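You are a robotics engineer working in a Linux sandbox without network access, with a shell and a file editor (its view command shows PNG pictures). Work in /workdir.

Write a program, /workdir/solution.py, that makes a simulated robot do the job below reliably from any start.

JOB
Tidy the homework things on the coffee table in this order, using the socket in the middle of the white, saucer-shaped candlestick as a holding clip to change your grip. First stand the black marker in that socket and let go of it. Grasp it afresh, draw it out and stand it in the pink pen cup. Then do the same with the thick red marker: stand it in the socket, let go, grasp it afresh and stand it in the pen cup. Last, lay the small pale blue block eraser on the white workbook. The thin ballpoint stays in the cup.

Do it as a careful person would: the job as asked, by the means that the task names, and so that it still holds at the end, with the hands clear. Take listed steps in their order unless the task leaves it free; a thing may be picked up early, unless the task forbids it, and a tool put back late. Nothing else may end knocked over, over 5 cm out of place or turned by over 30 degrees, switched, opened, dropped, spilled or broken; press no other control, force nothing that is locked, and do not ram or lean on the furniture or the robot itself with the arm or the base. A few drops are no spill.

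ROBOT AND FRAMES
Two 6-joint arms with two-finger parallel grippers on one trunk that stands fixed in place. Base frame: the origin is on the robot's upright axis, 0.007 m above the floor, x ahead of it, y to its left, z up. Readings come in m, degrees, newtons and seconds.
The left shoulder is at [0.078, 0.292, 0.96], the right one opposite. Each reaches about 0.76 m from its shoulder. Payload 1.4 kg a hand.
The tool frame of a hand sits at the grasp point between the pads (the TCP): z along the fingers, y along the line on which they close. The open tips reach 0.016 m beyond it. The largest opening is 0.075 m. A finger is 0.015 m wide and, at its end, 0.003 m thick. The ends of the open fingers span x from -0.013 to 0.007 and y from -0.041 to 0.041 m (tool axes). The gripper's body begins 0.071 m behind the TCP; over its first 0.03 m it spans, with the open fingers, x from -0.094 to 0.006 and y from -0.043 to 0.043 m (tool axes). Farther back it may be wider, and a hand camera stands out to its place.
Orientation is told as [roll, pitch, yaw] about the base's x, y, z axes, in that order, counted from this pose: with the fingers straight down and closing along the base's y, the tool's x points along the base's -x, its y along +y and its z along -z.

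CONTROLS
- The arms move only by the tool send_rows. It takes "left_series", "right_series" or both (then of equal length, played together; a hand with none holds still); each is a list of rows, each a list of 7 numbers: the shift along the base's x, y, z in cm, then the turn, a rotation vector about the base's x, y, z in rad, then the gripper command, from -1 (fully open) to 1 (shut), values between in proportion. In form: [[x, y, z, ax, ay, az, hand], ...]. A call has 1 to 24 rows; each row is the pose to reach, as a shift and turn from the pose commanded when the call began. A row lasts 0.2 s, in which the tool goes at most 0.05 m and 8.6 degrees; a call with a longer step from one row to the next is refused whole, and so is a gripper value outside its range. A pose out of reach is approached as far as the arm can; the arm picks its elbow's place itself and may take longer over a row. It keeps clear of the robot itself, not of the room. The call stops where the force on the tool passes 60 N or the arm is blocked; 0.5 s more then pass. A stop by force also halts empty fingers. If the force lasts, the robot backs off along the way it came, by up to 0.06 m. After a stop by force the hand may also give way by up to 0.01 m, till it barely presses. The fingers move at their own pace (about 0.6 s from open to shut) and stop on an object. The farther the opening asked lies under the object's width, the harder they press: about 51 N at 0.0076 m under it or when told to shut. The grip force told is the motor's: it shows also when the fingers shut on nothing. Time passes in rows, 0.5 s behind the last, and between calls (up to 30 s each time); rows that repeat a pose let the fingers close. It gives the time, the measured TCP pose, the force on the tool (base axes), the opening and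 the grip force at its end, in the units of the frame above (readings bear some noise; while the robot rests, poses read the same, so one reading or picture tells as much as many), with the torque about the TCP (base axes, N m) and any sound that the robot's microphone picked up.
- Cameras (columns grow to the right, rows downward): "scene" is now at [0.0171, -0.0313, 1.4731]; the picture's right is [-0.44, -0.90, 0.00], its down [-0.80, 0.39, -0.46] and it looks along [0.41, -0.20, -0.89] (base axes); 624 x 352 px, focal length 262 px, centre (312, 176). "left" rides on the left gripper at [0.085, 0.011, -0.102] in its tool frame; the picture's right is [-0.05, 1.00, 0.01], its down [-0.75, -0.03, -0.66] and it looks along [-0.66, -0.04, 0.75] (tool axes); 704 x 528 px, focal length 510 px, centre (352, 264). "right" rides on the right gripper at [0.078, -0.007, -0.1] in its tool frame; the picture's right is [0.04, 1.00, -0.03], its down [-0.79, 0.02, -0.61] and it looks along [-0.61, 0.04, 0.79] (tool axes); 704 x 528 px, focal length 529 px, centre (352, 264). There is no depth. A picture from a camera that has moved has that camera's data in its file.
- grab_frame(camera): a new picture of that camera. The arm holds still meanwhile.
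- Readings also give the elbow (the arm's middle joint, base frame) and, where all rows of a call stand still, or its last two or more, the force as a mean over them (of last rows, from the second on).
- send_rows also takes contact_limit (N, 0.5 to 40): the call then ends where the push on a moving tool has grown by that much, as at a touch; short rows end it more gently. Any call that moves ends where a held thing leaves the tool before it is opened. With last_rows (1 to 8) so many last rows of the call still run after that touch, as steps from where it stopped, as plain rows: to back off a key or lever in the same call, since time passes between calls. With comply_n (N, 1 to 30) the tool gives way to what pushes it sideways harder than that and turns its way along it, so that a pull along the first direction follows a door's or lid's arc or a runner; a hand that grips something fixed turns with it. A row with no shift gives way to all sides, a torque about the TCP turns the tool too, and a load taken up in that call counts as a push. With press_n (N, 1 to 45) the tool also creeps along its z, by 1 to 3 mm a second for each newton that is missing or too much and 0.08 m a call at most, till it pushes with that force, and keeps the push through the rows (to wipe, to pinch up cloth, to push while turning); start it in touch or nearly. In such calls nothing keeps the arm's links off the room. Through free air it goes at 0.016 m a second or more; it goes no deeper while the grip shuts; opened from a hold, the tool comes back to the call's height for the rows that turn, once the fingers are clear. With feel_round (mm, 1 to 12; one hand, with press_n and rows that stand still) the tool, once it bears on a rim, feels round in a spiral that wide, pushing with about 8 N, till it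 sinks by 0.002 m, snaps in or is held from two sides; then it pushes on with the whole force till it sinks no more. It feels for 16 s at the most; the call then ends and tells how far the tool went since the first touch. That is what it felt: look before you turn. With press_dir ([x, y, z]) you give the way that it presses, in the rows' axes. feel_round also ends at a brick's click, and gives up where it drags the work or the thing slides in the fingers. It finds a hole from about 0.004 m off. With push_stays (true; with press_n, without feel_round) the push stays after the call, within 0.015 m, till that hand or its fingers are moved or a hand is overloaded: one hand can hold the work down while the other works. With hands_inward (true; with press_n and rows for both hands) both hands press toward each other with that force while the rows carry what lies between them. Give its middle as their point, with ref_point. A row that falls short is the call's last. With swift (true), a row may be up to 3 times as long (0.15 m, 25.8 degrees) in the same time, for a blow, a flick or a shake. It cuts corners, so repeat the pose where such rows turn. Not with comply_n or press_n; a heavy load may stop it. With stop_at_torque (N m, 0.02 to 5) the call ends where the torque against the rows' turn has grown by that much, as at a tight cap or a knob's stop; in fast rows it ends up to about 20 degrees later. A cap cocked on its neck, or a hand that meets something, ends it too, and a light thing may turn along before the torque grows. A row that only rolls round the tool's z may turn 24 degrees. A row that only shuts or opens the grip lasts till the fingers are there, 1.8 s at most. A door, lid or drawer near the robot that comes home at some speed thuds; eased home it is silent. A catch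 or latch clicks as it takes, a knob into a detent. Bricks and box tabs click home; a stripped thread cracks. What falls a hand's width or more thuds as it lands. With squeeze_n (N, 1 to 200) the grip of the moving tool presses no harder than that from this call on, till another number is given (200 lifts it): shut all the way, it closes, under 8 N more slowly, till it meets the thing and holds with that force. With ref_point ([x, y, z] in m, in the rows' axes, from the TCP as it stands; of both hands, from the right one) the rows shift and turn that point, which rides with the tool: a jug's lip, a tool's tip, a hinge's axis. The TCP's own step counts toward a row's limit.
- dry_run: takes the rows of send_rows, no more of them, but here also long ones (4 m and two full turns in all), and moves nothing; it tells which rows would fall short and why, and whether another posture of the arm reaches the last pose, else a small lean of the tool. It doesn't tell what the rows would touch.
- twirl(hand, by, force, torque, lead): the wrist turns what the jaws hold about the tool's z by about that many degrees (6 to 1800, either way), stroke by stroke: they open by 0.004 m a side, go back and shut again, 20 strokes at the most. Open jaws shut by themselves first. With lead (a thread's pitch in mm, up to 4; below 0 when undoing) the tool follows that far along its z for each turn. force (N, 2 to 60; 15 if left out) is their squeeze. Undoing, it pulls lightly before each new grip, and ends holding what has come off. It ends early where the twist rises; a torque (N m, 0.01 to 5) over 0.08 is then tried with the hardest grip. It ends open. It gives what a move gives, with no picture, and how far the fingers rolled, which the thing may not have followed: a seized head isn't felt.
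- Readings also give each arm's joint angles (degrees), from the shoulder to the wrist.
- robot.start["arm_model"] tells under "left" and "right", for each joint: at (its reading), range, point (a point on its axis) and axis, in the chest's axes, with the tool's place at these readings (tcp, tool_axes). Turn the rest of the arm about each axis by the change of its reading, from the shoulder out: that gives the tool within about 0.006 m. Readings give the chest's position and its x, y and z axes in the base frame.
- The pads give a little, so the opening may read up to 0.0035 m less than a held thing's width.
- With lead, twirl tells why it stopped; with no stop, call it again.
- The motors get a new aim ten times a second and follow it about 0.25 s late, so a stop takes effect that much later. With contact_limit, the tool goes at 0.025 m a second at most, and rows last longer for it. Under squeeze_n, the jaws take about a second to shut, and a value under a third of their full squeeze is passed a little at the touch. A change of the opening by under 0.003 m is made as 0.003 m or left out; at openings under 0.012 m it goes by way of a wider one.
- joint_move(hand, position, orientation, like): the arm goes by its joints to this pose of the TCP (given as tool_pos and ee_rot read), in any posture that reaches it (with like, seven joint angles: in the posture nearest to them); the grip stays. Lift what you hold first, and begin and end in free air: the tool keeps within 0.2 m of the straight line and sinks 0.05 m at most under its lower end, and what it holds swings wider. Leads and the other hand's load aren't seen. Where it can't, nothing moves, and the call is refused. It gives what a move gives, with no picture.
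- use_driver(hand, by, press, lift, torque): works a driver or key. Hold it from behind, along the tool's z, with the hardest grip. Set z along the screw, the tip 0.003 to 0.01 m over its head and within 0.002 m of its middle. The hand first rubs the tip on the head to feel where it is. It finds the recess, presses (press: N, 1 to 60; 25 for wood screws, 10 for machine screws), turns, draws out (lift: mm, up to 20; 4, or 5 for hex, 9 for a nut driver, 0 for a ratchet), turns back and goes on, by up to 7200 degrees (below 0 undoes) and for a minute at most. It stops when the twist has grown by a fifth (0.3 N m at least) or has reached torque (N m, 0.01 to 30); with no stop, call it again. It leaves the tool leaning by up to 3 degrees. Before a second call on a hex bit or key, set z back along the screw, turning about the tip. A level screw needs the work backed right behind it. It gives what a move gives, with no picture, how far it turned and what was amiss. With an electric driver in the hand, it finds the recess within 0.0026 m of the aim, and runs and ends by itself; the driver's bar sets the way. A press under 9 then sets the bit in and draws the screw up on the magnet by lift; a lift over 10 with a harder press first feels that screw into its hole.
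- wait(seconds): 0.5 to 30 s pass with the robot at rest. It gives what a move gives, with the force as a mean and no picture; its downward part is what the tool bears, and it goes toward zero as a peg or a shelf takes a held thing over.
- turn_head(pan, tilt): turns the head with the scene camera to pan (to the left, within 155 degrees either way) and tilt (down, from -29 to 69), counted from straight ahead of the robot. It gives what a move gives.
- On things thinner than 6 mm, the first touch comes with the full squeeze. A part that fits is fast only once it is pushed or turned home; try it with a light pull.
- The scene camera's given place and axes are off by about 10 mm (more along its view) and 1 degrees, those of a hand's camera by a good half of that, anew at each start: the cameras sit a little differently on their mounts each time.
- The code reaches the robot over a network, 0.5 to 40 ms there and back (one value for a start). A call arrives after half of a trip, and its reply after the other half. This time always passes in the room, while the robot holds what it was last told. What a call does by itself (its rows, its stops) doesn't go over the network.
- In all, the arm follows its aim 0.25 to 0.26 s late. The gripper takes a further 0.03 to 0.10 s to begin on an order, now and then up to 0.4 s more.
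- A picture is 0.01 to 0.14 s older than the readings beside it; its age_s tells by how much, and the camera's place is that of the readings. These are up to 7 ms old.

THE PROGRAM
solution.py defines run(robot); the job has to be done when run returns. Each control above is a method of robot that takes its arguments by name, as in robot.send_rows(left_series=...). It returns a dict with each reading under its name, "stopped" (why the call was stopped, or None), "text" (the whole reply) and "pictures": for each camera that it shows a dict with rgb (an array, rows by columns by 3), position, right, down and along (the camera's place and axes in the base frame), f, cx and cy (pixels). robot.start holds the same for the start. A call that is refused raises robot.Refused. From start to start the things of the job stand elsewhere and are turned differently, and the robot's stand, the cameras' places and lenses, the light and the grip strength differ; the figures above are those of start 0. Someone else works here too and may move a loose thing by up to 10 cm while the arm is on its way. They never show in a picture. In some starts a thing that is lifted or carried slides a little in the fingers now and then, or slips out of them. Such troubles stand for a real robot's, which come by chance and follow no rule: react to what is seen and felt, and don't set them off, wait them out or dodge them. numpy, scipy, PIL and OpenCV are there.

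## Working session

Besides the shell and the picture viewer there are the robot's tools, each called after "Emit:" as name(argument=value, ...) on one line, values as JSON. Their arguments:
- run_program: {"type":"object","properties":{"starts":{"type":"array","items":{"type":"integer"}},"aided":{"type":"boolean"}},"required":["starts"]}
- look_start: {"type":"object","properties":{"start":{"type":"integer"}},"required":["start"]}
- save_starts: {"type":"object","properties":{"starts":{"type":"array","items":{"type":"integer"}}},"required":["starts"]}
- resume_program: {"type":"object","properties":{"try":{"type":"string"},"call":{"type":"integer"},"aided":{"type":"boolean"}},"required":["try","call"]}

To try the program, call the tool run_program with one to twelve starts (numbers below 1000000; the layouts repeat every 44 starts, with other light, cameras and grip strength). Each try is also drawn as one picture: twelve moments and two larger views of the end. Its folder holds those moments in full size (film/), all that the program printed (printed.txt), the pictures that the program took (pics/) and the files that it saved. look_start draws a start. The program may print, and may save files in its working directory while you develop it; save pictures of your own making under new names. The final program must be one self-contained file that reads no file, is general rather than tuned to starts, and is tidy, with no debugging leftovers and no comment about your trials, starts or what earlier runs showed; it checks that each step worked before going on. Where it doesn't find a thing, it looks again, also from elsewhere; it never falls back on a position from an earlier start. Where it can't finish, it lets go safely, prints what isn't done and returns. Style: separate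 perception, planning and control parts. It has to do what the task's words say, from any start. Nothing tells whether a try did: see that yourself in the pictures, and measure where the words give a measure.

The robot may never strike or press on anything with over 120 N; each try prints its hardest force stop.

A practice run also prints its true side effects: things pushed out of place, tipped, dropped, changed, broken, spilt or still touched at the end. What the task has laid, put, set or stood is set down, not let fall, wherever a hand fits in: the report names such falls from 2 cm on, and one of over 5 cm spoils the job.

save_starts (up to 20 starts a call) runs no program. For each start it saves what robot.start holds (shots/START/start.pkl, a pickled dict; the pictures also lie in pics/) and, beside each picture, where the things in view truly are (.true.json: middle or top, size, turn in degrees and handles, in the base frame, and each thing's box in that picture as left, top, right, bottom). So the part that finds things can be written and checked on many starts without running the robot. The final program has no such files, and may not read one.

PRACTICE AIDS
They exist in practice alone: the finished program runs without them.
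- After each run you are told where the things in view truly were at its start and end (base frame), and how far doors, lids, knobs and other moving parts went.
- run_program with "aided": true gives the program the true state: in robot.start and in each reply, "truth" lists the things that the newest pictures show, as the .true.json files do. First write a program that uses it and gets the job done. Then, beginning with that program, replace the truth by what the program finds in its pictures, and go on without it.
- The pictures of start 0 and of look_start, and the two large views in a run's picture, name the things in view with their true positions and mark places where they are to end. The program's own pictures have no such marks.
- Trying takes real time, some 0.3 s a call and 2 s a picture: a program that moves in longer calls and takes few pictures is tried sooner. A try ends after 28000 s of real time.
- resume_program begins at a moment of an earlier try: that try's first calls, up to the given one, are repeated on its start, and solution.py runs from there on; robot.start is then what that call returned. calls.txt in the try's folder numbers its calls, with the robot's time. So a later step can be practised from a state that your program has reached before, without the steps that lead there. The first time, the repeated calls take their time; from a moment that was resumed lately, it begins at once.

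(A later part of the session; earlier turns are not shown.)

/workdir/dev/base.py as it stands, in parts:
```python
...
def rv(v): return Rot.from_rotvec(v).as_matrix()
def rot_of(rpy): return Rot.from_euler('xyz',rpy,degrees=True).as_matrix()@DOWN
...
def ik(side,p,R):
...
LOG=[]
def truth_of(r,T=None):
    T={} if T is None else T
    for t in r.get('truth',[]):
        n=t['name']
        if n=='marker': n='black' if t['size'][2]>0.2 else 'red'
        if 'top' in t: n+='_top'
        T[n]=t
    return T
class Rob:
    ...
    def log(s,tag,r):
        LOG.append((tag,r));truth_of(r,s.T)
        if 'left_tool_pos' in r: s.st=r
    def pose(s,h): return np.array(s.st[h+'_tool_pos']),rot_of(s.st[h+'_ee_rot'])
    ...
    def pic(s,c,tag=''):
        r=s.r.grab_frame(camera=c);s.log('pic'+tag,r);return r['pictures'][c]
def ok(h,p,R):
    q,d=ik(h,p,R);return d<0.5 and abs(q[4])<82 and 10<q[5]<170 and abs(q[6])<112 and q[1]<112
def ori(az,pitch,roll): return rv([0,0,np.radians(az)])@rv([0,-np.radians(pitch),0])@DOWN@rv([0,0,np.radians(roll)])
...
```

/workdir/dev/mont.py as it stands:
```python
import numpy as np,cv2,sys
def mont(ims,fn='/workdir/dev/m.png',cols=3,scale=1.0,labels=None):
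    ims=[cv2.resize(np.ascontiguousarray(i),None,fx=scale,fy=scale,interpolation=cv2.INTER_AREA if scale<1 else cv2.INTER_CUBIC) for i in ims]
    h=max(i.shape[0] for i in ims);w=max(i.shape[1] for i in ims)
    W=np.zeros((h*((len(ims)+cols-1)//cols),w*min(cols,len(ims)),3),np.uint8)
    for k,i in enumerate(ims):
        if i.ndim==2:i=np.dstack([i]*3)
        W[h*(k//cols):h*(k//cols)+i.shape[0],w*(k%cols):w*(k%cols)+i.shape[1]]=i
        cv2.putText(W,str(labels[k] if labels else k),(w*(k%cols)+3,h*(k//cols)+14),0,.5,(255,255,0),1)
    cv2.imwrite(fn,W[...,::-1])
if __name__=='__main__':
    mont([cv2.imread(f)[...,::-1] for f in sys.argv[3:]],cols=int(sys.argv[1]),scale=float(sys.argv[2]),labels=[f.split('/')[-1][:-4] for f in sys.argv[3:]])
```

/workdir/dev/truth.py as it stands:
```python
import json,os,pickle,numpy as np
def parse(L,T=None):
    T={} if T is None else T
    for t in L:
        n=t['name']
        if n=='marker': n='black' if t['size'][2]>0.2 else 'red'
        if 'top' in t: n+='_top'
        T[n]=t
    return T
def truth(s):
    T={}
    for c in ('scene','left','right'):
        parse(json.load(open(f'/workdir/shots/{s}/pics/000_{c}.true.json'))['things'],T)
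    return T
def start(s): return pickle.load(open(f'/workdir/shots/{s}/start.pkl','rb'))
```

View /workdir/dev/m.png

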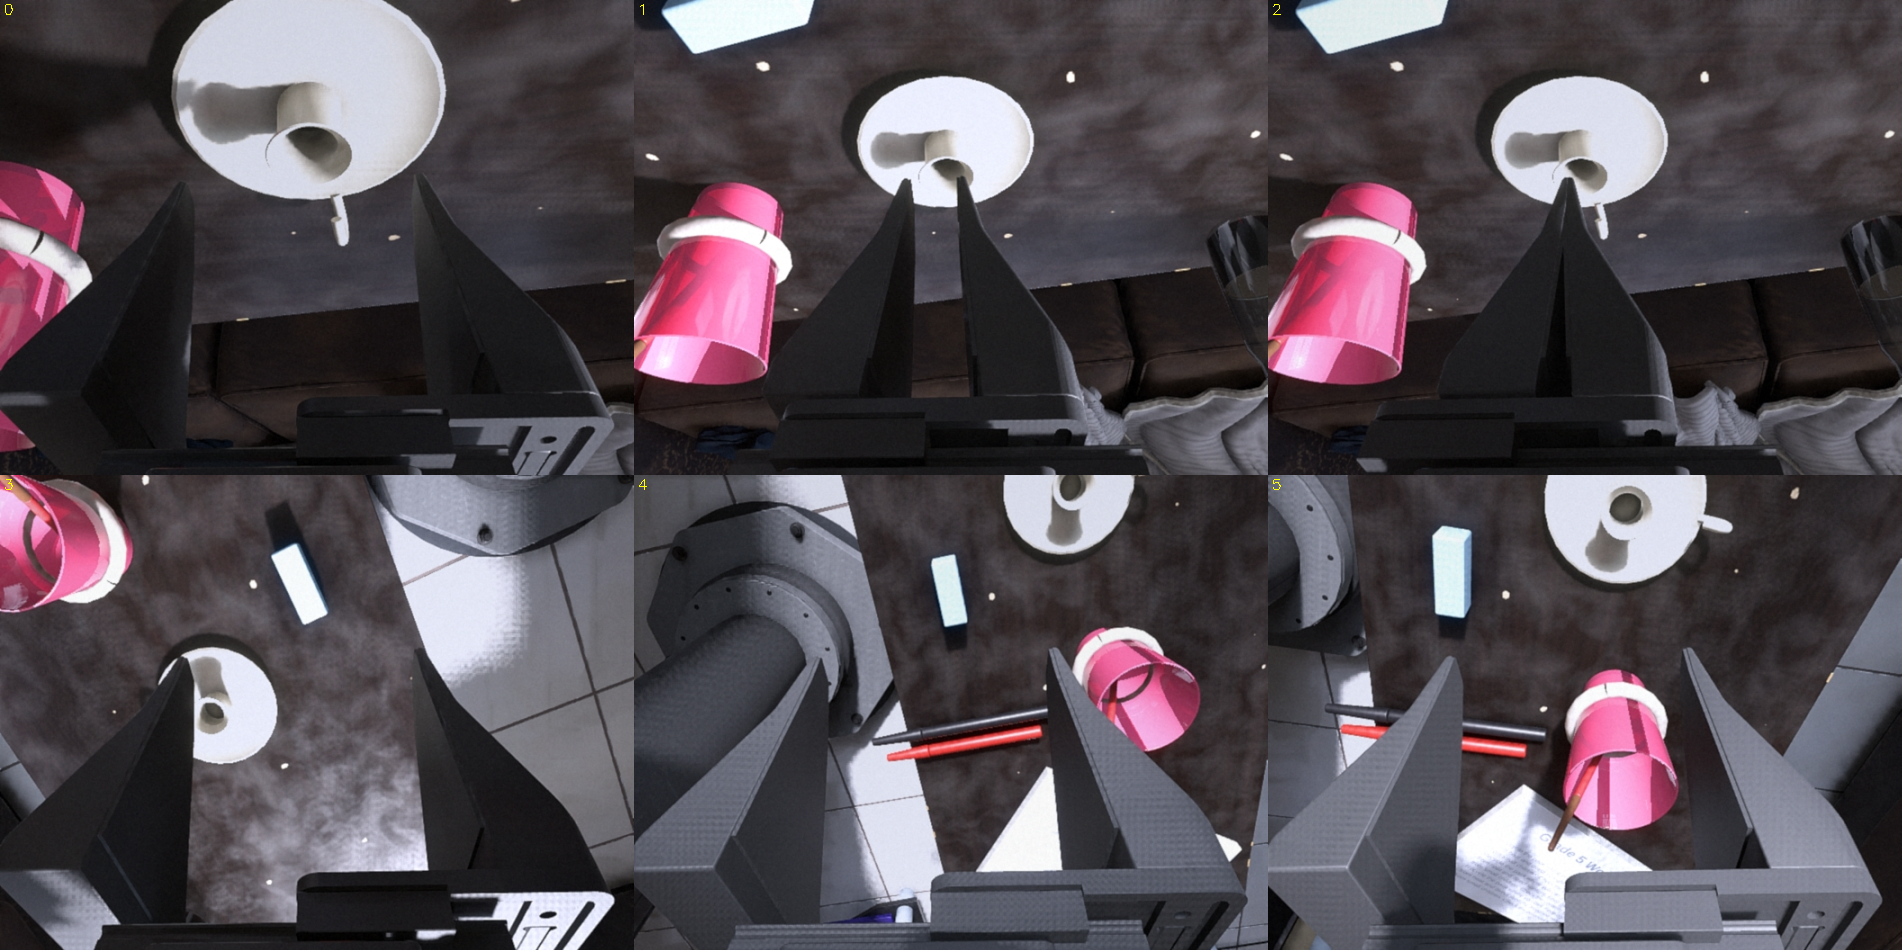

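```bash
cd /workdir/dev; cat > ba.py <<'E'
import pickle,sys,itertools,cv2
from base import *
from scipy.optimize import least_squares
from scipy.sparse import lil_matrix
A=np.linspace(0,2*np.pi,48,endpoint=False)
def ring(r,z,x=0,y=0): return np.c_[x+r*np.cos(A),y+r*np.sin(A),np.full(len(A),z)]
def shape(n,t,T):
    R=(Rot.from_euler('z',t['yaw'],degrees=True)*Rot.from_euler('x',t.get('tilt',0),degrees=True)).as_matrix()
    s=np.array(t['size'])/2
    if n in('workbook','eraser'): P=np.array(list(itertools.product((-1,1),repeat=3)))*s
    elif n in('red','black'): P=np.r_[ring(.0075,-s[2]),ring(.0055,s[2]),ring(.008,s[2]-.045)]
    elif n=='enamel candlestick': P=np.r_[ring(.0505,-.005,-.0125),[[.0645,0,.004]]]
    else: return None
    return P@R.T+t['centre']
def camR(p): return np.array([p['right'],p['down'],p['along']]).T
def proj(p,x,P):
    q=(P-p['position']-x[:3])@(rv(x[3:6])@camR(p));return q[...,:2]/np.maximum(q[...,2:],.01)*p['f']+[p['cx']-.5,p['cy']-.5]
def back(p,x,uv,z):
    d=np.c_[(uv-[p['cx']-.5,p['cy']-.5])/p['f'],np.ones(len(uv))]@(rv(x[3:6])@camR(p)).T;c=p['position']+x[:3]
    return c+d*((z-c[2])/d[:,2:])
def boxres(v,x):
    r=[];p=v['p']
    for P,b in v['B']:
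        u=proj(p,x,P)+.5;e=np.r_[u.min(0),u.max(0)]
        cut=[not 0<b[k]<(704,528)[k%2] for k in range(4)]
        ex=[u[u[:,0].argmin()],u[u[:,1].argmin()],u[u[:,0].argmax()],u[u[:,1].argmax()]]
        for k in range(4):
            if not cut[k]: r.append(e[k]-b[k] if 0<ex[k][0]<704 and 0<ex[k][1]<528 else 3)
    return np.array(r)
def specks(rgb):
    g=cv2.GaussianBlur(rgb.astype(np.float32).mean(2),(0,0),.7);bg=cv2.morphologyEx(g,cv2.MORPH_OPEN,np.ones((25,25)))
    n,l,st,c=cv2.connectedComponentsWithStats(((g-bg>60)&(g>1.7*bg)).astype(np.uint8));o=[]
    for i in range(1,n):
        x,y,w,h,a=st[i]
        if 3<=a<400 and max(w,h)<2.2*min(w,h) and a>.55*w*h and x>2 and y>2 and x+w<702 and y+h<420: o.append(c[i])
    return np.array(o).reshape(-1,2)
def load(fn):
    L=pickle.load(open(fn,'rb'));V=[];T={}
    for tag,r in L:
        truth_of(r,T)
        if 'left_tool_pos' in r: st=r
        for c,p in r.get('pictures',{}).items():
            if c=='scene' or tag=='start': continue
            B=[(shape(n,t,T),t['box']) for n,t in truth_of(r).items() if 'box' in t and shape(n,t,T) is not None]
            V.append(dict(c=c,p=p,B=B,tag=tag,st=st,S=specks(p['rgb'])))
    return V,T
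if __name__=='__main__':
    V,T=load(sys.argv[1]);zt=T['coffee table']['foot_top_z'][1]
    for v in V:
        x=np.zeros(6)
        for fs in(20,5,1.5): x=least_squares(lambda x:np.r_[boxres(v,x),x[:3]/.015,x[3:]/.08],x,loss='cauchy',f_scale=fs,x_scale=.01).x
        v['x']=x;v['n']=(abs(boxres(v,x))<2).sum()
    for tol in(.006,.012,.008,.004):
        pts=[(i,j,w[:2]) for i,v in enumerate(V) if len(v['S']) for j,w in enumerate(back(v['p'],v['x'],v['S'],zt)) if abs(w[0]-T['coffee table']['centre'][0])<.2 and abs(w[1]-T['coffee table']['centre'][1])<.43]
        W=np.array([p[2] for p in pts]);free=np.ones(len(W),bool);LM=[];obs=[]
        while True:
            D=(np.linalg.norm(W[:,None]-W,axis=2)<tol)&free&free[:,None];k=D.sum(1).argmax()
            if D[k].sum()<4:break
            obs+=[(pts[m][0],pts[m][1],len(LM)) for m in np.where(D[k])[0]];LM.append(np.median(W[D[k]],0));free&=np.linalg.norm(W-LM[-1],axis=1)>.02
        n=len(V);O=[[(j,l) for i,j,l in obs if i==k] for k in range(n)]
        def vres(k,z):
            v=V[k];x=z[6*k:6*k+6];lm=z[6*n:].reshape(-1,2)
            return np.r_[.7*boxres(v,x),x[:3]/.02,x[3:]/.1,np.ravel([2*(proj(v['p'],x,np.r_[lm[l],zt])-v['S'][j]) for j,l in O[k]])]
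        z=np.r_[np.ravel([v['x'] for v in V]),np.ravel(LM)];ln=[len(vres(k,z)) for k in range(n)];J=lil_matrix((sum(ln),len(z)));a=0
        for k in range(n): J[a:a+ln[k],6*k:6*k+6]=1;J[a:a+ln[k],6*n:]=1;a+=ln[k]
        for fs in(6,1.5): z=least_squares(lambda z:np.concatenate([vres(k,z) for k in range(n)]),z,jac_sparsity=J,loss='cauchy',f_scale=fs,x_scale='jac',max_nfev=25).x
        for k,v in enumerate(V): v['x']=z[6*k:6*k+6]
    print(z[6*n:].reshape(-1,2)*1000)
    for k,v in enumerate(V):
        x=v['x'];c=v['c'];o=np.array(v['st'][c+'_tool_pos'])-v['p']['position'];R=rot_of(v['st'][c+'_ee_rot']);r=vres(k,z);v['good']=(abs(r)<1.5).sum()-6;v['ns']=len(O[k])
        dt=x[:3]+rv(x[3:])@o-o
        print(k,c[0],v['tag'][3:],'tcp',dt*1000,'rot',np.degrees(x[3:]),'tool',R.T@dt*1000,R.T@np.degrees(x[3:]),v['good'],len(r)-6,len(O[k]),np.delete(v['st'][c+'_joint angles'],2).astype(int))
    pickle.dump(V,open(sys.argv[2],'wb'))
E
time python3 ba.py ../runs/005_start0/log.pkl v0.pkl
```

```text
[[ 407.   108.7]
 [ 583.7  159.5]
 [ 604.5  219.6]
 [ 456.3  274.7]
 [ 450.4    0.2]
 [ 532.1  394.3]
 [ 369.7   79.2]
 [ 593.9  305.5]
 [ 637.7  400.6]
 [ 558.5   20.9]
 [ 400.4 -108.5]
 [ 312.4  240. ]
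 [ 680.5  -19.6]
 [ 660.1  409.5]
 [ 501.1  181.7]]
0 l  tcp [4.9 2.4 1.2] rot [-0.2 -0.3 -0.3] tool [-3.3 -3.7 -2.6] [0.3 0.  0.4] 8 8 4 [  9  49 117  15  67  77]
1 l  tcp [-6.4  2.3 -9.4] rot [ 0.2 -2.1  0.4] tool [-0.7 -6.9  9.3] [-1.9  0.5 -0.8] 6 6 3 [ 35  40 108  35 101 -61]
2 l  tcp [0.8 2.8 1. ] rot [ 0.8 -0.  -0.6] tool [ 2.6  0.8 -1.4] [0.1 0.8 0.6] 6 6 3 [ 18  55  89  28  80 -73]
3 l  tcp [ 3.6  1.2 -3.8] rot [ 0.4 -0.3 -0.3] tool [-3.  -3.2  3.1] [ 0.1 -0.4  0.4] 12 14 7 [ 17  28 130  15  69  97]
4 l  tcp [4.2 2.6 1.7] rot [ 0.5  0.6 -0.4] tool [ 1.7  4.7 -1.5] [0.5 0.7 0.4] 8 8 4 [ 22  65  81  35  93 -54]
5 l  tcp [ 3.   5.3 -0.1] rot [ 0.4 -0.2 -0.4] tool [-6.1  0.4 -0.3] [-0.1 -0.4  0.4] 8 8 4 [31 65 95 17 86 87]
6 l  tcp [ 2.4 -2.9  0.7] rot [ 0.1 -0.5 -0.4] tool [-1.4 -3.1 -1.6] [-0.  -0.6  0.4] 14 14 7 [20 77 63 53 91 33]
7 l  tcp [ 0.2 -2.4 -0.3] rot [ 0.1 -0.5 -0.3] tool [ 1.8 -0.2  1.6] [ 0.2 -0.   0.5] 10 10 5 [ -6  49 130  -8  57  78]
8 l  tcp [ 4.   1.9 -0.1] rot [ 0.3 -0.3 -0.4] tool [-3.1 -3.2  0.2] [ 0.2 -0.4  0.4] 4 4 2 [ 32  63  99  18  93 103]
9 l  tcp [ 0.2  0.7 -3.2] rot [ 0.3 -0.2 -0.6] tool [-1.  -0.1  3.1] [ 0.  -0.4  0.6] 10 10 5 [26 61 65 56 85 92]
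10 l  tcp [ 3.1  3.1 -2.7] rot [ 0.7 -0.5 -0.2] tool [0.2 4.4 2.7] [-0.9  0.3  0. ] 4 4 2 [ 33  69  64  56  93 -20]
11 l  tcp [ 4.2  6.6 -2.3] rot [ 0.5 -0.5 -0.3] tool [-7.8 -2.2  0.5] [ 0.2 -0.5  0.4] 4 4 2 [ 35  43 129  -7  78 112]
12 l  tcp [ 1.9  4.1 -4.1] rot [ 0.5 -0.6 -0.1] tool [2.9 3.2 4.3] [-0.7  0.4  0. ] 8 8 4 [ 35  57  78  53  92 -39]
13 l  tcp [-1.4  3.   2. ] rot [ 0.6 -0.1 -0.5] tool [ 2.9  1.  -2.4] [-0.5  0.4  0.6] 10 10 5 [ 21  66  89  18  85 -24]
14 l  tcp [ 0.8  5.1 -5.1] rot [ 0.4 -0.1 -0.4] tool [-3.5  2.6  5.7] [-0.  -0.3  0.4] 8 8 4 [ 42  52  90  36 101  96]
15 l  tcp [ 0.5 -1.9 -3.6] rot [ 0.2 -0.5 -0.6] tool [ 0.8 -0.9  3.9] [ 0.3 -0.3  0.7] 10 10 5 [ 9 42 99 41 72 96]
16 l  tcp [-0.6  0.1  2.7] rot [-0.1 -0.5 -0.4] tool [ 0.8  0.6 -2.6] [ 0.4 -0.2  0.5] 8 8 4 [13 82 53 48 80 66]
17 l  tcp [ 0.5 -0.2  1. ] rot [ 0.4 -0.4 -0.1] tool [-0.2 -0.3 -1. ] [-0.2 -0.6  0. ] 8 8 4 [17 98 16 76 85 37]
18 l  tcp [ 2.  -1.9 -3.2] rot [ 0.4 -0.6 -0.5] tool [ 0.9 -2.4  3.3] [ 0.4 -0.5  0.6] 10 10 5 [ 14  43 109  29  75  99]
19 l  tcp [4.2 2.7 0.3] rot [ 0.5 -0.4 -0.2] tool [-4.7  0.4 -1.7] [-0.4 -0.5  0.2] 12 12 6 [20 64 89 31 74 46]
20 l  tcp [2.7 3.8 0.6] rot [ 0.2 -0.2 -0.7] tool [-3.9 -0.3 -2.6] [-0.3 -0.2  0.7] 10 10 5 [ 17  64 100  17  61  72]
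21 l  tcp [ 2.2  1.6 -1.9] rot [ 0.5 -0.3 -0.2] tool [0.3 2.7 1.9] [-0.5  0.3  0.1] 8 8 4 [ 26  49  94  42  93 -37]
22 l close tcp [-2.2 -1.1  3.4] rot [ 0.1  0.1 -0.7] tool [ 0.9 -1.5 -3.8] [0.1 0.1 0.7] 10 12 6 [ 15  71 106 -13  92   4]
23 l close tcp [-3.2 -3.1  3.8] rot [ 0.6 -0.3 -0.1] tool [ 1.5 -3.6 -4.4] [-0.6 -0.2  0.3] 6 6 3 [14 89 79 -4 91  4]
24 l close tcp [0.5 1.8 1. ] rot [ 0.2 -0.2  0.2] tool [-0.7  1.8 -0.8] [-0.3 -0.1 -0. ] 2 2 1 [ 14  90  94 -34  92   4]
25 l close tcp [-0.3  0.1  1.5] rot [ 0.6 -0.2 -0.2] tool [-0.2  0.3 -1.5] [-0.3 -0.5  0.3] 4 4 2 [ 16  90  74   3 100  45]
26 l close tcp [-1.5 -1.4  3.2] rot [ 0.4  0.2 -0.5] tool [ 0.4 -1.5 -3.5] [-0.2  0.3  0.6] 14 14 7 [ 15  70 111 -15  92   5]
27 l grip tcp [-1.4 -1.7  3.4] rot [ 0.4  0.2 -0.5] tool [ 0.3 -1.8 -3.6] [-0.2  0.2  0.6] 14 14 7 [ 15  70 111 -15  92   5]
28 l grip tcp [-1.5 -1.6  3.3] rot [ 0.4  0.1 -0.5] tool [ 0.3 -1.8 -3.5] [-0.2  0.2  0.6] 14 14 7 [ 15  70 111 -15  92   5]
29 l grip tcp [-1.5 -1.6  3.3] rot [ 0.4  0.1 -0.5] tool [ 0.4 -1.7 -3.5] [-0.2  0.2  0.6] 13 14 7 [ 15  70 111 -15  92   5]
30 l grip tcp [-1.4 -1.6  3.4] rot [ 0.4  0.1 -0.5] tool [ 0.3 -1.7 -3.6] [-0.2  0.2  0.6] 20 20 10 [ 15  70 111 -15  92   5]
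31 l grip tcp [-1.4 -1.5  3.4] rot [ 0.4  0.2 -0.5] tool [ 0.3 -1.7 -3.6] [-0.2  0.2  0.6] 14 14 7 [ 15  70 111 -15  92   5]
32 l grip tcp [-1.5 -1.9  3.3] rot [ 0.4  0.1 -0.5] tool [ 0.3 -2.  -3.5] [-0.3  0.2  0.6] 17 18 9 [ 15  70 111 -15  92   5]
33 l step tcp [-1.3 -1.6  3.4] rot [ 0.4  0.1 -0.5] tool [ 0.1 -1.8 -3.6] [-0.2  0.2  0.5] 16 16 8 [ 15  70 111 -15  92   5]
34 l step tcp [-1.4 -1.9  3.5] rot [ 0.4  0.1 -0.5] tool [ 0.2 -2.  -3.7] [-0.3  0.2  0.6] 17 18 9 [ 15  70 110 -14  92   5]
35 l step tcp [-1.3 -1.6  3.6] rot [ 0.4  0.2 -0.5] tool [ 0.1 -1.7 -3.8] [-0.2  0.2  0.6] 17 18 9 [ 15  70 109 -14  92   5]
36 l step tcp [-1.2 -0.8  3.8] rot [ 0.3  0.2 -0.6] tool [ 0.1 -0.9 -4. ] [-0.1  0.3  0.7] 13 14 7 [ 15  70 109 -13  92   5]
37 l step tcp [-1.5 -1.8  3.1] rot [ 0.4  0.  -0.4] tool [ 0.4 -1.9 -3.3] [-0.3  0.1  0.5] 10 10 5 [ 15  70 108 -13  92   5]
38 l step tcp [-1.6 -1.1  3. ] rot [ 0.4  0.1 -0.4] tool [ 0.6 -1.3 -3.3] [-0.3  0.1  0.5] 10 10 5 [ 15  70 108 -13  92   5]
39 l step tcp [-1.4 -1.   3.7] rot [ 0.3  0.2 -0.5] tool [ 0.3 -1.1 -3.9] [-0.2  0.2  0.6] 13 14 7 [ 15  70 109 -13  92   5]
40 l step tcp [-1.3 -1.1  3.5] rot [ 0.4  0.2 -0.5] tool [ 0.2 -1.2 -3.7] [-0.2  0.3  0.5] 13 14 7 [ 15  70 109 -13  92   5]
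41 l step tcp [-1.1 -0.9  3.2] rot [ 0.4  0.1 -0.3] tool [ 0.2 -1.  -3.4] [-0.3  0.2  0.4] 18 18 9 [ 15  70 110 -14  92   5]
42 l step tcp [-1.1 -0.1  3. ] rot [ 0.4  0.1 -0.3] tool [ 0.4 -0.3 -3.2] [-0.3  0.2  0.4] 14 14 7 [ 15  70 110 -14  92   5]
43 l step tcp [-1.5 -1.2  3.1] rot [ 0.3 -0.1 -0.4] tool [ 0.5 -1.4 -3.3] [-0.2 -0.   0.5] 21 22 11 [ 15  70 111 -14  92   5]
44 l step tcp [-1.1 -1.9  3.2] rot [ 0.4  0.1 -0.4] tool [ 0.  -2.  -3.3] [-0.2  0.2  0.5] 20 20 10 [ 15  70 111 -14  92   5]
45 l step tcp [-1.8 -1.6  3.1] rot [ 0.3 -0.1 -0.4] tool [ 0.7 -1.8 -3.4] [-0.2 -0.1  0.5] 15 16 8 [ 14  70 111 -14  92   4]
46 l step tcp [-1.5 -2.2  3.2] rot [ 0.4  0.  -0.4] tool [ 0.3 -2.3 -3.4] [-0.3  0.1  0.5] 14 14 7 [ 14  70 111 -14  92   4]
47 l step tcp [-1.2 -2.8  3. ] rot [ 0.5 -0.1 -0.3] tool [ 0.  -2.9 -3.1] [-0.4  0.   0.5] 18 18 9 [ 14  70 111 -15  92   4]
48 l step tcp [-1.3 -2.1  2.5] rot [ 0.5 -0.  -0.3] tool [ 0.3 -2.2 -2.7] [-0.4  0.1  0.4] 18 18 9 [ 14  70 111 -15  92   4]
49 l step tcp [-1.1 -1.5  2.5] rot [ 0.5 -0.1 -0.2] tool [ 0.2 -1.6 -2.7] [-0.5 -0.   0.3] 14 14 7 [ 14  70 111 -15  92   4]
50 l step tcp [-0.6 -0.4  2.5] rot [ 0.5  0.  -0.2] tool [-0.  -0.4 -2.6] [-0.4  0.1  0.3] 15 16 8 [ 14  70 111 -15  92   4]
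51 l step tcp [-1.8 -0.7  2.9] rot [ 0.4  0.2 -0.2] tool [ 0.9 -0.9 -3.2] [-0.3  0.2  0.3] 20 20 10 [ 15  70 111 -15  92   4]
52 l step tcp [-1.1  0.3  3.1] rot [ 0.3  0.  -0.2] tool [ 0.4  0.1 -3.3] [-0.2  0.1  0.3] 16 16 8 [ 15  70 111 -15  92   5]
53 r  tcp [ 5.8  1.9 -8.7] rot [ 0.2 -1.1  1.5] tool [-5.9  3.4  8.1] [-0.4 -0.6 -1.7] 4 4 2 [34 50 81 46 74 64]
54 r  tcp [ 0.5 -2.3 -0.2] rot [-0.5 -0.1 -0.2] tool [-0.2 -2.3  0.4] [ 0.6 -0.   0.1] 2 2 1 [42 80 59 34 97 35]
55 r  tcp [4.5 3.1 2.3] rot [ 1.1 -0.9  0.5] tool [ 4.3  3.6 -1.9] [-0.5  0.8 -1.2] 4 4 2 [ 7 76 51 67 62 96]
56 r  tcp [ 3.3  1.6 -0.1] rot [ 0.4 -0.8  0.3] tool [0.4 3.7 0.4] [-0.8  0.1 -0.5] 2 2 1 [29 55 90 28 74 99]
57 r  tcp [-1.1  5.3  6.8] rot [-0.1 -0.1  0.7] tool [ 2.6  4.1 -7.2] [-0.2 -0.1 -0.7] 4 4 2 [ 49  55  93  23 104  90]
58 r  tcp [ 6.6  5.6 -8. ] rot [ 0.9 -1.5  1.6] tool [-7.5  6.   7. ] [-0.6 -0.8 -2.1] 4 4 2 [31 57 78 50 66 47]
59 r  tcp [ 5.   0.3 -6.2] rot [ 0.5 -0.5  1.6] tool [-3.8  3.4  6.1] [-0.7 -0.1 -1.6] 4 4 2 [49 59 74 46 90 86]
60 r  tcp [ 2.9 -2.5  3.8] rot [ 0.4 -0.8 -0. ] tool [ 1.9  2.4 -4.4] [-0.4  0.6 -0.5] 4 4 2 [-13  65  85  39  47  94]
61 r  tcp [ 3.7  7.5 -2.2] rot [-0.1 -0.9  1.6] tool [-7.3  3.6  2.8] [ 0.5 -0.6 -1.7] 4 4 2 [ 38  55 114   6  87   1]
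62 r  tcp [1.5 0.2 4.3] rot [ 1.1 -0.8 -0.3] tool [ 3.5  1.4 -2.6] [-0.6  1.3 -0.2] 4 4 2 [-16  55 127   2  43  83]
63 r  tcp [ 2.7  1.8 -0.2] rot [ 0.5 -0.7  0. ] tool [-0.1  3.3 -0. ] [-0.8 -0.  -0.3] 2 2 1 [16 73 55 60 74 69]
64 r  tcp [-2.1  2.5  0.5] rot [0.6 0.4 0.6] tool [-0.1  3.2 -0.5] [-0.7 -0.1 -0.6] 2 2 1 [50 55 79 47 88  9]
65 r  tcp [0.9 1.4 0.9] rot [ 0.4 -0.2 -0. ] tool [-1.4  0.8 -0.9] [-0.2 -0.4  0. ] 2 2 1 [29 84 50 45 89  1]
66 r  tcp [-0.5 -0.1  0.1] rot [-0.   0.1 -0. ] tool [-0.1 -0.5 -0.1] [ 0.1 -0.   0. ] 2 2 1 [ 24  72  69  36  87 110]
real	0m51.480s
user	0m51.076s
sys	0m0.431s
```

```bash
cd /workdir/dev; python3 -c "
import pickle
L=pickle.load(open('../runs/005_start0/log.pkl','rb'))
r=[r for t,r in L if t=='pic'][3];print(r.keys(),r.get('truth'))
print(L[3][1].keys(),L[3][1].get('truth'));print(L[0][1]['truth'][:2])
"; ls ../runs/005_start0/pics | grep -c true; head -20 ../runs/005_start0/calls.txt; cat ../runs/005_start0/pics/008_left.json
```

```text
dict_keys(['stopped', 'text', 'taken', 'truth', 'pictures']) [{'name': 'marker', 'centre': [0.348, -0.032, 0.421], 'size': [0.015, 0.015, 0.215], 'yaw': -89.0, 'tilt': 90, 'foot_top_z': [0.413, 0.429]}, {'name': 'white candlestick', 'top': [0.485, 0.196, 0.419], 'size': [0.022, 0.022], 'yaw': 1.0}, {'name': 'marker', 'centre': [0.345, -0.057, 0.421], 'size': [0.015, 0.015, 0.185], 'yaw': -89.0, 'tilt': 90, 'foot_top_z': [0.413, 0.429]}, {'name': 'eraser', 'centre': [0.364, 0.125, 0.427], 'size': [0.023, 0.062, 0.027], 'yaw': -179.0, 'tilt': 0, 'foot_top_z': [0.414, 0.441]}, {'name': 'workbook', 'centre': [0.501, -0.282, 0.421], 'size': [0.297, 0.21, 0.014], 'yaw': -35.0, 'tilt': 0, 'foot_top_z': [0.414, 0.428]}, {'name': 'ballpoint pen', 'centre': [0.497, 0.015, 0.5], 'size': [0.008, 0.008,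 0.175], 'yaw': 113.0, 'tilt': 22, 'foot_top_z': [0.418, 0.583]}, {'name': 'pen cup', 'centre': [0.515, 0.023, 0.476], 'size': [0.086, 0.084, 0.125], 'yaw': 114.0, 'tilt': 0, 'foot_top_z': [0.414, 0.539]}, {'name': 'enamel candlestick', 'centre': [0.498, 0.197, 0.431], 'size': [0.129, 0.101, 0.035], 'yaw': 1.0, 'tilt': 0, 'foot_top_z': [0.414, 0.448]}, {'name': 'coffee table', 'centre': [0.496, 0.056, 0.204], 'size': [0.897, 0.426, 0.42], 'yaw': -91.0, 'tilt': 0, 'foot_top_z': [-0.007, 0.414]}, {'name': 'glass', 'centre': [0.65, 0.425, 0.479], 'size': [0.064, 0.062, 0.13], 'yaw': -89.0, 'tilt': 0, 'foot_top_z': [0.414, 0.544]}]
dict_keys(['stopped', 'text', 't', 'left_tool_pos', 'left_ee_rot', 'left_contact_force', 'left_ft_torque', 'left_gripper_width', 'left_grip_force', 'left_joint angles', 'left_elbow', 'right_tool_pos', 'right_ee_rot', 'right_contact_force', 'right_ft_torque', 'right_gripper_width', 'right_grip_force', 'right_joint angles', 'right_elbow', 'chest position', 'chest axes', 'head pan, tilt', 'truth', 'pictures']) [{'name': 'marker', 'centre': [0.348, -0.032, 0.421], 'size': [0.015, 0.015, 0.215], 'yaw': -89.0, 'tilt': 90, 'foot_top_z': [0.413, 0.429]}, {'name': 'white candlestick', 'top': [0.485, 0.196, 0.419], 'size': [0.022, 0.022], 'yaw': 1.0}, {'name': 'marker', 'centre': [0.345, -0.057, 0.421], 'size': [0.015, 0.015, 0.185], 'yaw': -89.0, 'tilt': 90, 'foot_top_z': [0.413, 0.429]}, {'name': 'eraser', 'centre': [0.364, 0.125, 0.427], 'size': [0.023, 0.062, 0.027], 'yaw': -179.0, 'tilt': 0, 'foot_top_z': [0.414, 0.441]}, {'name': 'workbook', 'centre': [0.501, -0.282, 0.421], 'size': [0.297, 0.21, 0.014], 'yaw': -35.0, 'tilt': 0, 'foot_top_z': [0.414, 0.428]}]
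[{'name': 'marker', 'centre': [0.348, -0.032, 0.421], 'size': [0.015, 0.015, 0.215], 'yaw': -89.0, 'tilt': 90, 'foot_top_z': [0.413, 0.429]}, {'name': 'white candlestick', 'top': [0.485, 0.196, 0.419], 'size': [0.022, 0.022], 'yaw': 1.0}]
0
1 2.4 s send_rows
2 4.7 s send_rows
3 6.0 s turn_head
4 6.0 s grab_frame
5 8.5 s send_rows
6 9.2 s send_rows
7 9.2 s grab_frame
8 12.2 s send_rows
9 15.1 s send_rows
10 15.8 s send_rows
11 15.8 s grab_frame
12 17.1 s send_rows
13 17.8 s send_rows
14 17.8 s grab_frame
15 20.8 s send_rows
16 23.7 s send_rows
17 24.4 s send_rows
18 24.4 s grab_frame
19 29.1 s send_rows
20 29.9 s send_rows
{"position": [0.3211, 0.1152, 0.8183], "right": [-0.913, 0.4047, -0.052], "down": [0.3674, 0.8707, 0.327], "along": [0.1776, 0.2794, -0.9436], "f": 510.1, "cx": 352.0, "cy": 264.0, "age_s": 0.045}
```

```bash
cd /workdir/dev; cat > box2.py <<'E'
from ba import *
import truth as tr
for s in range(0,44):
    d=tr.start(s);c='left' if s not in(13,32) else 'right'
    p=d['pictures'][c];T=tr.parse(tr.json.load(open(f'/workdir/shots/{s}/pics/000_{c}.true.json'))['things'])
    v=dict(p=p,B=[(shape(n,t,T),t['box']) for n,t in T.items() if 'box' in t and shape(n,t,T) is not None])
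    x=np.zeros(6);r0=boxres(v,x)
    for fs in(20,5,1.5): x=least_squares(lambda x:np.r_[boxres(v,x),x[:3]/.008,x[3:]/.05],x,loss='cauchy',f_scale=fs,x_scale=.01).x
    o=np.array(d[c+'_tool_pos'])-p['position'];dt=x[:3]+rv(x[3:])@o-o;r=boxres(v,x)
    print(s,'tcp',dt*1000,'rot',np.degrees(x[3:]),(abs(r)<2).sum(),len(r),'med0',np.median(abs(r0)).round(1))
E
python3 box2.py 2>/dev/null
```

```text
0 tcp [2.2 6.6 0.3] rot [-0.9  0.5 -0.5] 7 13 med0 2.8
1 tcp [ -5.2 -13.  -12.3] rot [-0.1 -5.9 -1.1] 8 16 med0 16.0
2 tcp [ 6.8 -7.3  4.5] rot [-1.6 -1.1  0.9] 10 17 med0 14.1
3 tcp [ 3.8 17.8 -0.8] rot [1.9 1.  2.1] 8 13 med0 9.8
4 tcp [  8.4  -9.8 -23. ] rot [-1.2 -1.9  1.9] 8 13 med0 4.4
5 tcp [31.1 -4.  -7.5] rot [-1.8  2.1 -2.3] 8 16 med0 13.0
6 tcp [-20.1  -4.8 -33.1] rot [-1.9 -3.3  2.8] 7 10 med0 8.2
7 tcp [ -3.7  15.6 -38.2] rot [  1.3   0.2 -13.4] 4 6 med0 21.0
8 tcp [8.8 1.6 9.8] rot [-0.7 -0.4  1.3] 11 17 med0 6.2
9 tcp [ 40.    4.2 -13.4] rot [-2.1  3.  -1.6] 6 9 med0 12.6
10 tcp [-1.  12.9 10.8] rot [1.5 3.8 1.2] 9 17 med0 19.1
11 tcp [ 5.9 -0.5  3.3] rot [-0.5 -1.4  0. ] 10 17 med0 3.0
12 tcp [  8.7  -0.5 -18.9] rot [ 0.  -0.1  0. ] 1 3 med0 10.0
13 tcp [-13.4   1.    6.8] rot [-1.8  2.7  1.5] 10 15 med0 8.4
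14 tcp [ 10.7  -3.4 -44. ] rot [-0.6 -4.4 -0.3] 5 7 med0 3.0
15 tcp [30.7  0.7 -0.5] rot [-1.1  0.8 -0.4] 8 13 med0 13.5
16 tcp [ 15.1 -25.2  12.5] rot [-0.6 -0.4  0.2] 3 16 med0 23.5
17 tcp [ -1.3   6.5 -13. ] rot [4.1 1.4 0. ] 5 9 med0 3.0
18 tcp [16.3  2.9 -0.3] rot [ 0.8  1.9 -1.1] 10 17 med0 6.1
19 tcp [26.5 -1.5 -4.3] rot [-1.2  4.9 -1.4] 7 12 med0 5.1
20 tcp [ 29.9   3.  -13.6] rot [-0.8  0.3 -1.4] 7 16 med0 13.1
21 tcp [  4.4   0.7 -16.1] rot [ 0.5 -0.8  0.3] 4 5 med0 2.7
22 tcp [27.9 -2.4  6. ] rot [-0.4  3.4 -1.6] 6 8 med0 14.4
23 tcp [  2.5 -13.6   1.3] rot [-3.1 -2.   6.1] 8 16 med0 18.4
24 tcp [ 5.1  6.8 -8.1] rot [0.  1.6 3.7] 8 16 med0 8.8
25 tcp [ 14.4  19.3 -11. ] rot [-3.9  0.9 -0.5] 5 7 med0 4.3
26 tcp [1.3 4.  1.7] rot [ 0.1 -2.7 -1.4] 9 17 med0 6.9
27 tcp [ 35.7   8.7 -14.2] rot [-0.4  7.1 -2.8] 7 13 med0 10.1
28 tcp [31.2  1.  -2.2] rot [ 0.1  5.6 -1.6] 7 13 med0 3.5
29 tcp [  1.2  52.3 -24.6] rot [-8.6 -0.8 -5.6] 6 7 med0 19.5
30 tcp [18.8 -0.5  3.6] rot [ 0.4  7.1 -1.5] 10 16 med0 12.0
31 tcp [ 17.7   0.6 -14.5] rot [-1.9 -0.1  1.7] 9 17 med0 8.6
32 tcp [-23.2  31.3   2.9] rot [-6.5 -1.8 -5. ] 9 15 med0 17.1
33 tcp [  2.3 -10.9  23.9] rot [ 0.8 -0.4  0.2] 9 14 med0 13.0
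34 tcp [ 13.   -8.1 -28.4] rot [-0.5 -2.9 -0.2] 3 6 med0 4.0
35 tcp [-1.3  7.5  0.9] rot [-1.8  1.9  1.4] 9 17 med0 3.8
36 tcp [  2.9  -2.  -11.3] rot [-2.  -2.3  1.5] 8 16 med0 3.8
37 tcp [ 9.   5.2 -7. ] rot [-0.1 -0.9  1.8] 10 16 med0 15.7
38 tcp [ -1.4  -2.6 -12.1] rot [-1.4  2.7 -1.1] 11 17 med0 12.9
39 tcp [-2.9 -5.1 14.5] rot [ 3.1 -1.   2.6] 14 19 med0 13.9
40 tcp [  7.3  59.9 -34.6] rot [-13.2  -1.7  -0.2] 8 12 med0 7.7
41 tcp [-4.4 15.  20.8] rot [-0.4  1.9 -2.2] 11 17 med0 8.1
42 tcp [-3.5  4.3 -3.1] rot [-1.9  0.3  3.2] 9 17 med0 3.0
43 tcp [ 14.3   2.4 -28.7] rot [-0.4 -1.4 -0.3] 3 5 med0 8.3
```

```bash
cd /workdir/dev; cat > ov.py <<'E'
from ba import *
from mont import mont
import truth as tr
ims=[]
for s in (1,2,10,16,23,39):
    d=tr.start(s);c='left';p=d['pictures'][c];T=tr.parse(tr.json.load(open(f'/workdir/shots/{s}/pics/000_{c}.true.json'))['things']);im=p['rgb'].copy()
    for n,t in T.items():
        if 'box' in t and shape(n,t,T) is not None:
            cv2.polylines(im,[cv2.convexHull(proj(p,np.zeros(6),shape(n,t,T)).round().astype(np.int32))],True,(0,255,0));b=t['box'];cv2.rectangle(im,b[:2],b[2:],(0,128,255))
    R=rot_of(d['left_ee_rot'])
    for y in(-.0375,.0375):
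        for x in(.007,-.013): cv2.circle(im,proj(p,np.zeros(6),d['left_tool_pos']+R@[x,y,.016]).round().astype(int),2,(255,255,0),-1)
    ims.append(im[:400])
mont(ims,scale=.9)
E
python3 ov.py
```

```text
(no output)
```

View /workdir/dev/m.png

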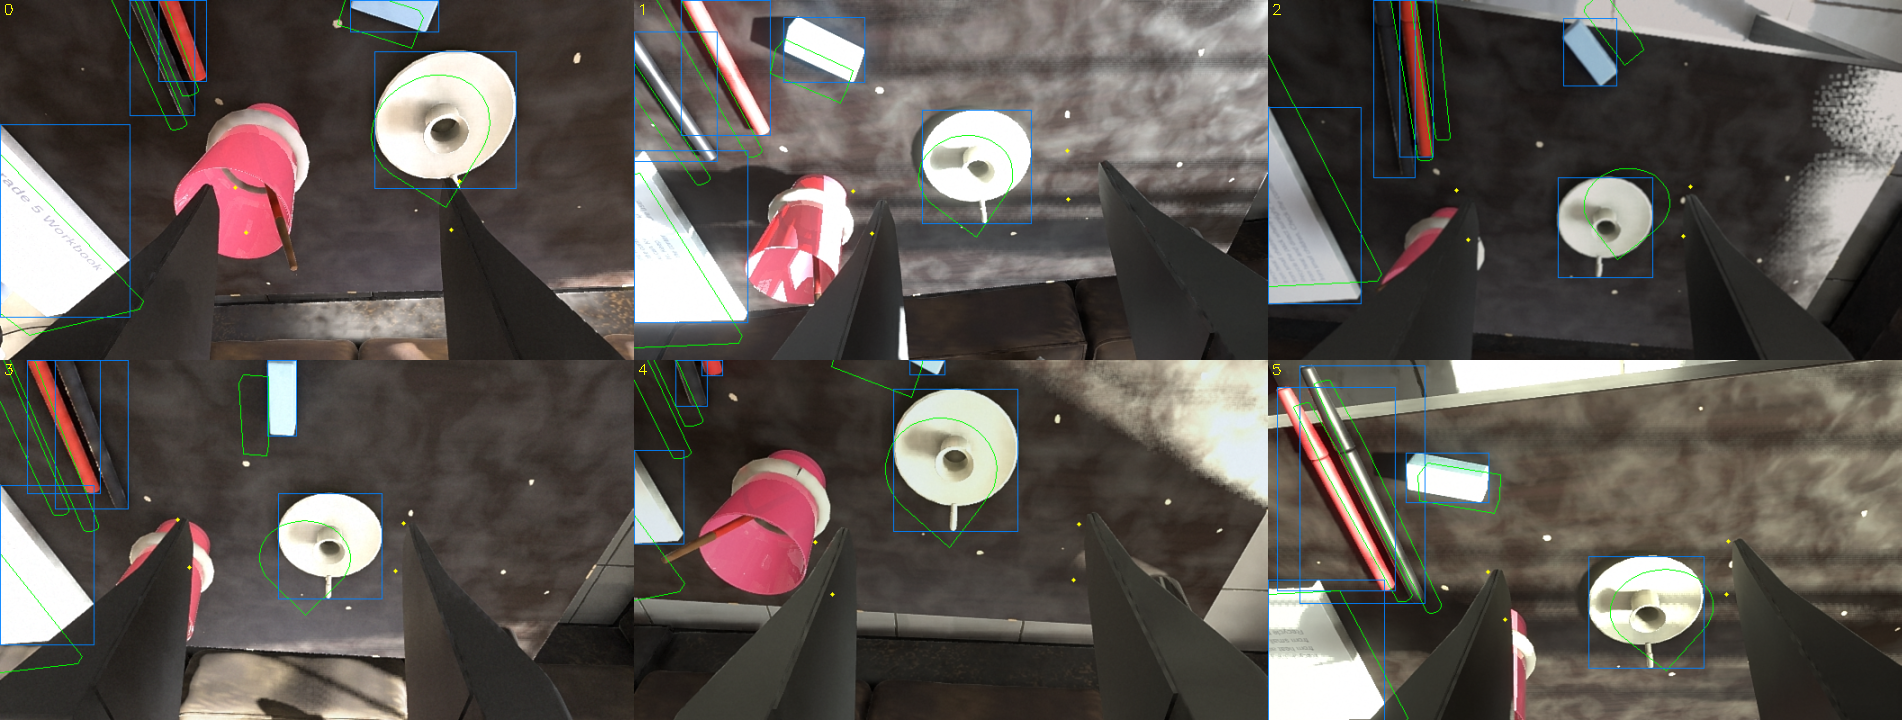

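```bash
cd /workdir/dev; cat >> base.py <<'E'
def fk(side,q):
    s=1 if side=='left' else -1;q=np.radians(q)
    Z=rv([0,0,-s*q[0]]);a=q[1];b=q[1]+q[3]-np.radians(13.76);c=q[1]+q[3]+q[4]
    W=Z@[.02+.264*np.sin(a)+.2522*np.sin(b)+.074*np.sin(c),0,.264*np.cos(a)+.2522*np.cos(b)+.074*np.cos(c)]+[.06,.3*s,.96]
    R=Z@rv([0,c,0])@rv([-s*(q[5]-np.pi/2),0,0])@rv([0,0,-s*q[6]])
    return W+.044*R[:,0]+.1663*R[:,2],R
def jgo(r,h,p,R):
    p0,R0=r.pose(h);q0=ik(h,p0,R0)[0];q1=ik(h,p,R)[0]
    for n in range(1,99):
        P=[fk(h,q0+(q1-q0)*i/n) for i in range(n+1)]
        if all(np.linalg.norm(a[0]-b[0])<.04 and Rot.from_matrix(a[1]@b[1].T).magnitude()<np.radians(8) for a,b in zip(P,P[1:])):break
    for i in range(0,n,24):
        rows=[[float(x) for x in[*((a-P[i][0])*100),*Rot.from_matrix(b@P[i][1].T).as_rotvec(),r.g[h]]] for a,b in P[i+1:i+25]]
        r.log('move',r.r.send_rows(**{h+'_series':rows}))
    p0,R0=r.pose(h);return np.r_[(p0-p)*1000,np.degrees(Rot.from_matrix(R0@R.T).as_rotvec())]
E
python3 -c "
from base import *
for s in('left','right'): print(ik(s,*fk(s,[20,60,0,80,10,50,70])))"
cat base.py > ../solution.py; cat >> ../solution.py <<'E'
def run(robot):
    r=Rob(robot);T=r.T;rng=np.random.default_rng(int(robot.start['pictures']['left']['f']))
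    try:
        zt=T['coffee table']['foot_top_z'][1];C=np.array(T['white candlestick_top']['top'])
        jgo(r,'right',np.array([0.3,-0.5,0.78]),ori(-40,10,0));jgo(r,'left',np.array([0.3,0.5,0.78]),ori(40,10,0))
        r.log('head',robot.turn_head(pan=0,tilt=66));r.pic('scene')
        for h in('left','right'):
            pc=robot.start['pictures'][h];R0=rot_of(robot.start[h+'_ee_rot']);co=R0.T@(pc['position']-robot.start[h+'_tool_pos']);ray=R0.T@(pc['along']-0.25*pc['down']);ray/=np.linalg.norm(ray)
            n=0
            while n<(26 if h=='left' else 14):
                R=ori(rng.uniform(-180,180),rng.uniform(-70,25),rng.uniform(-60,60))
                tg=np.array([C[0]-rng.uniform(0.02,.1),C[1]-rng.uniform(0,.12),zt])
                p=tg-R@ray*rng.uniform(.33,.52)-R@co
                if not ok(h,p,R) or p[2]<zt+.22 or (p+R@co)[0]<.24 or p[0]<.27 or (R@ray)[2]>-.68: continue
                n+=1;print(h,n,jgo(r,h,p,R),r.st[h+'_contact_force']);r.pic(h)
            if h=='left': jgo(r,'left',np.array([0.3,0.5,0.78]),ori(40,10,0))
    finally: pickle.dump(LOG,open('log.pkl','wb'))
E
```

```text
(array([20., 60.,  0., 80., 10., 50., 70.]), np.float64(0.432380047677883))
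(array([20., 60.,  0., 80., 10., 50., 70.]), np.float64(0.432380047677883))
```

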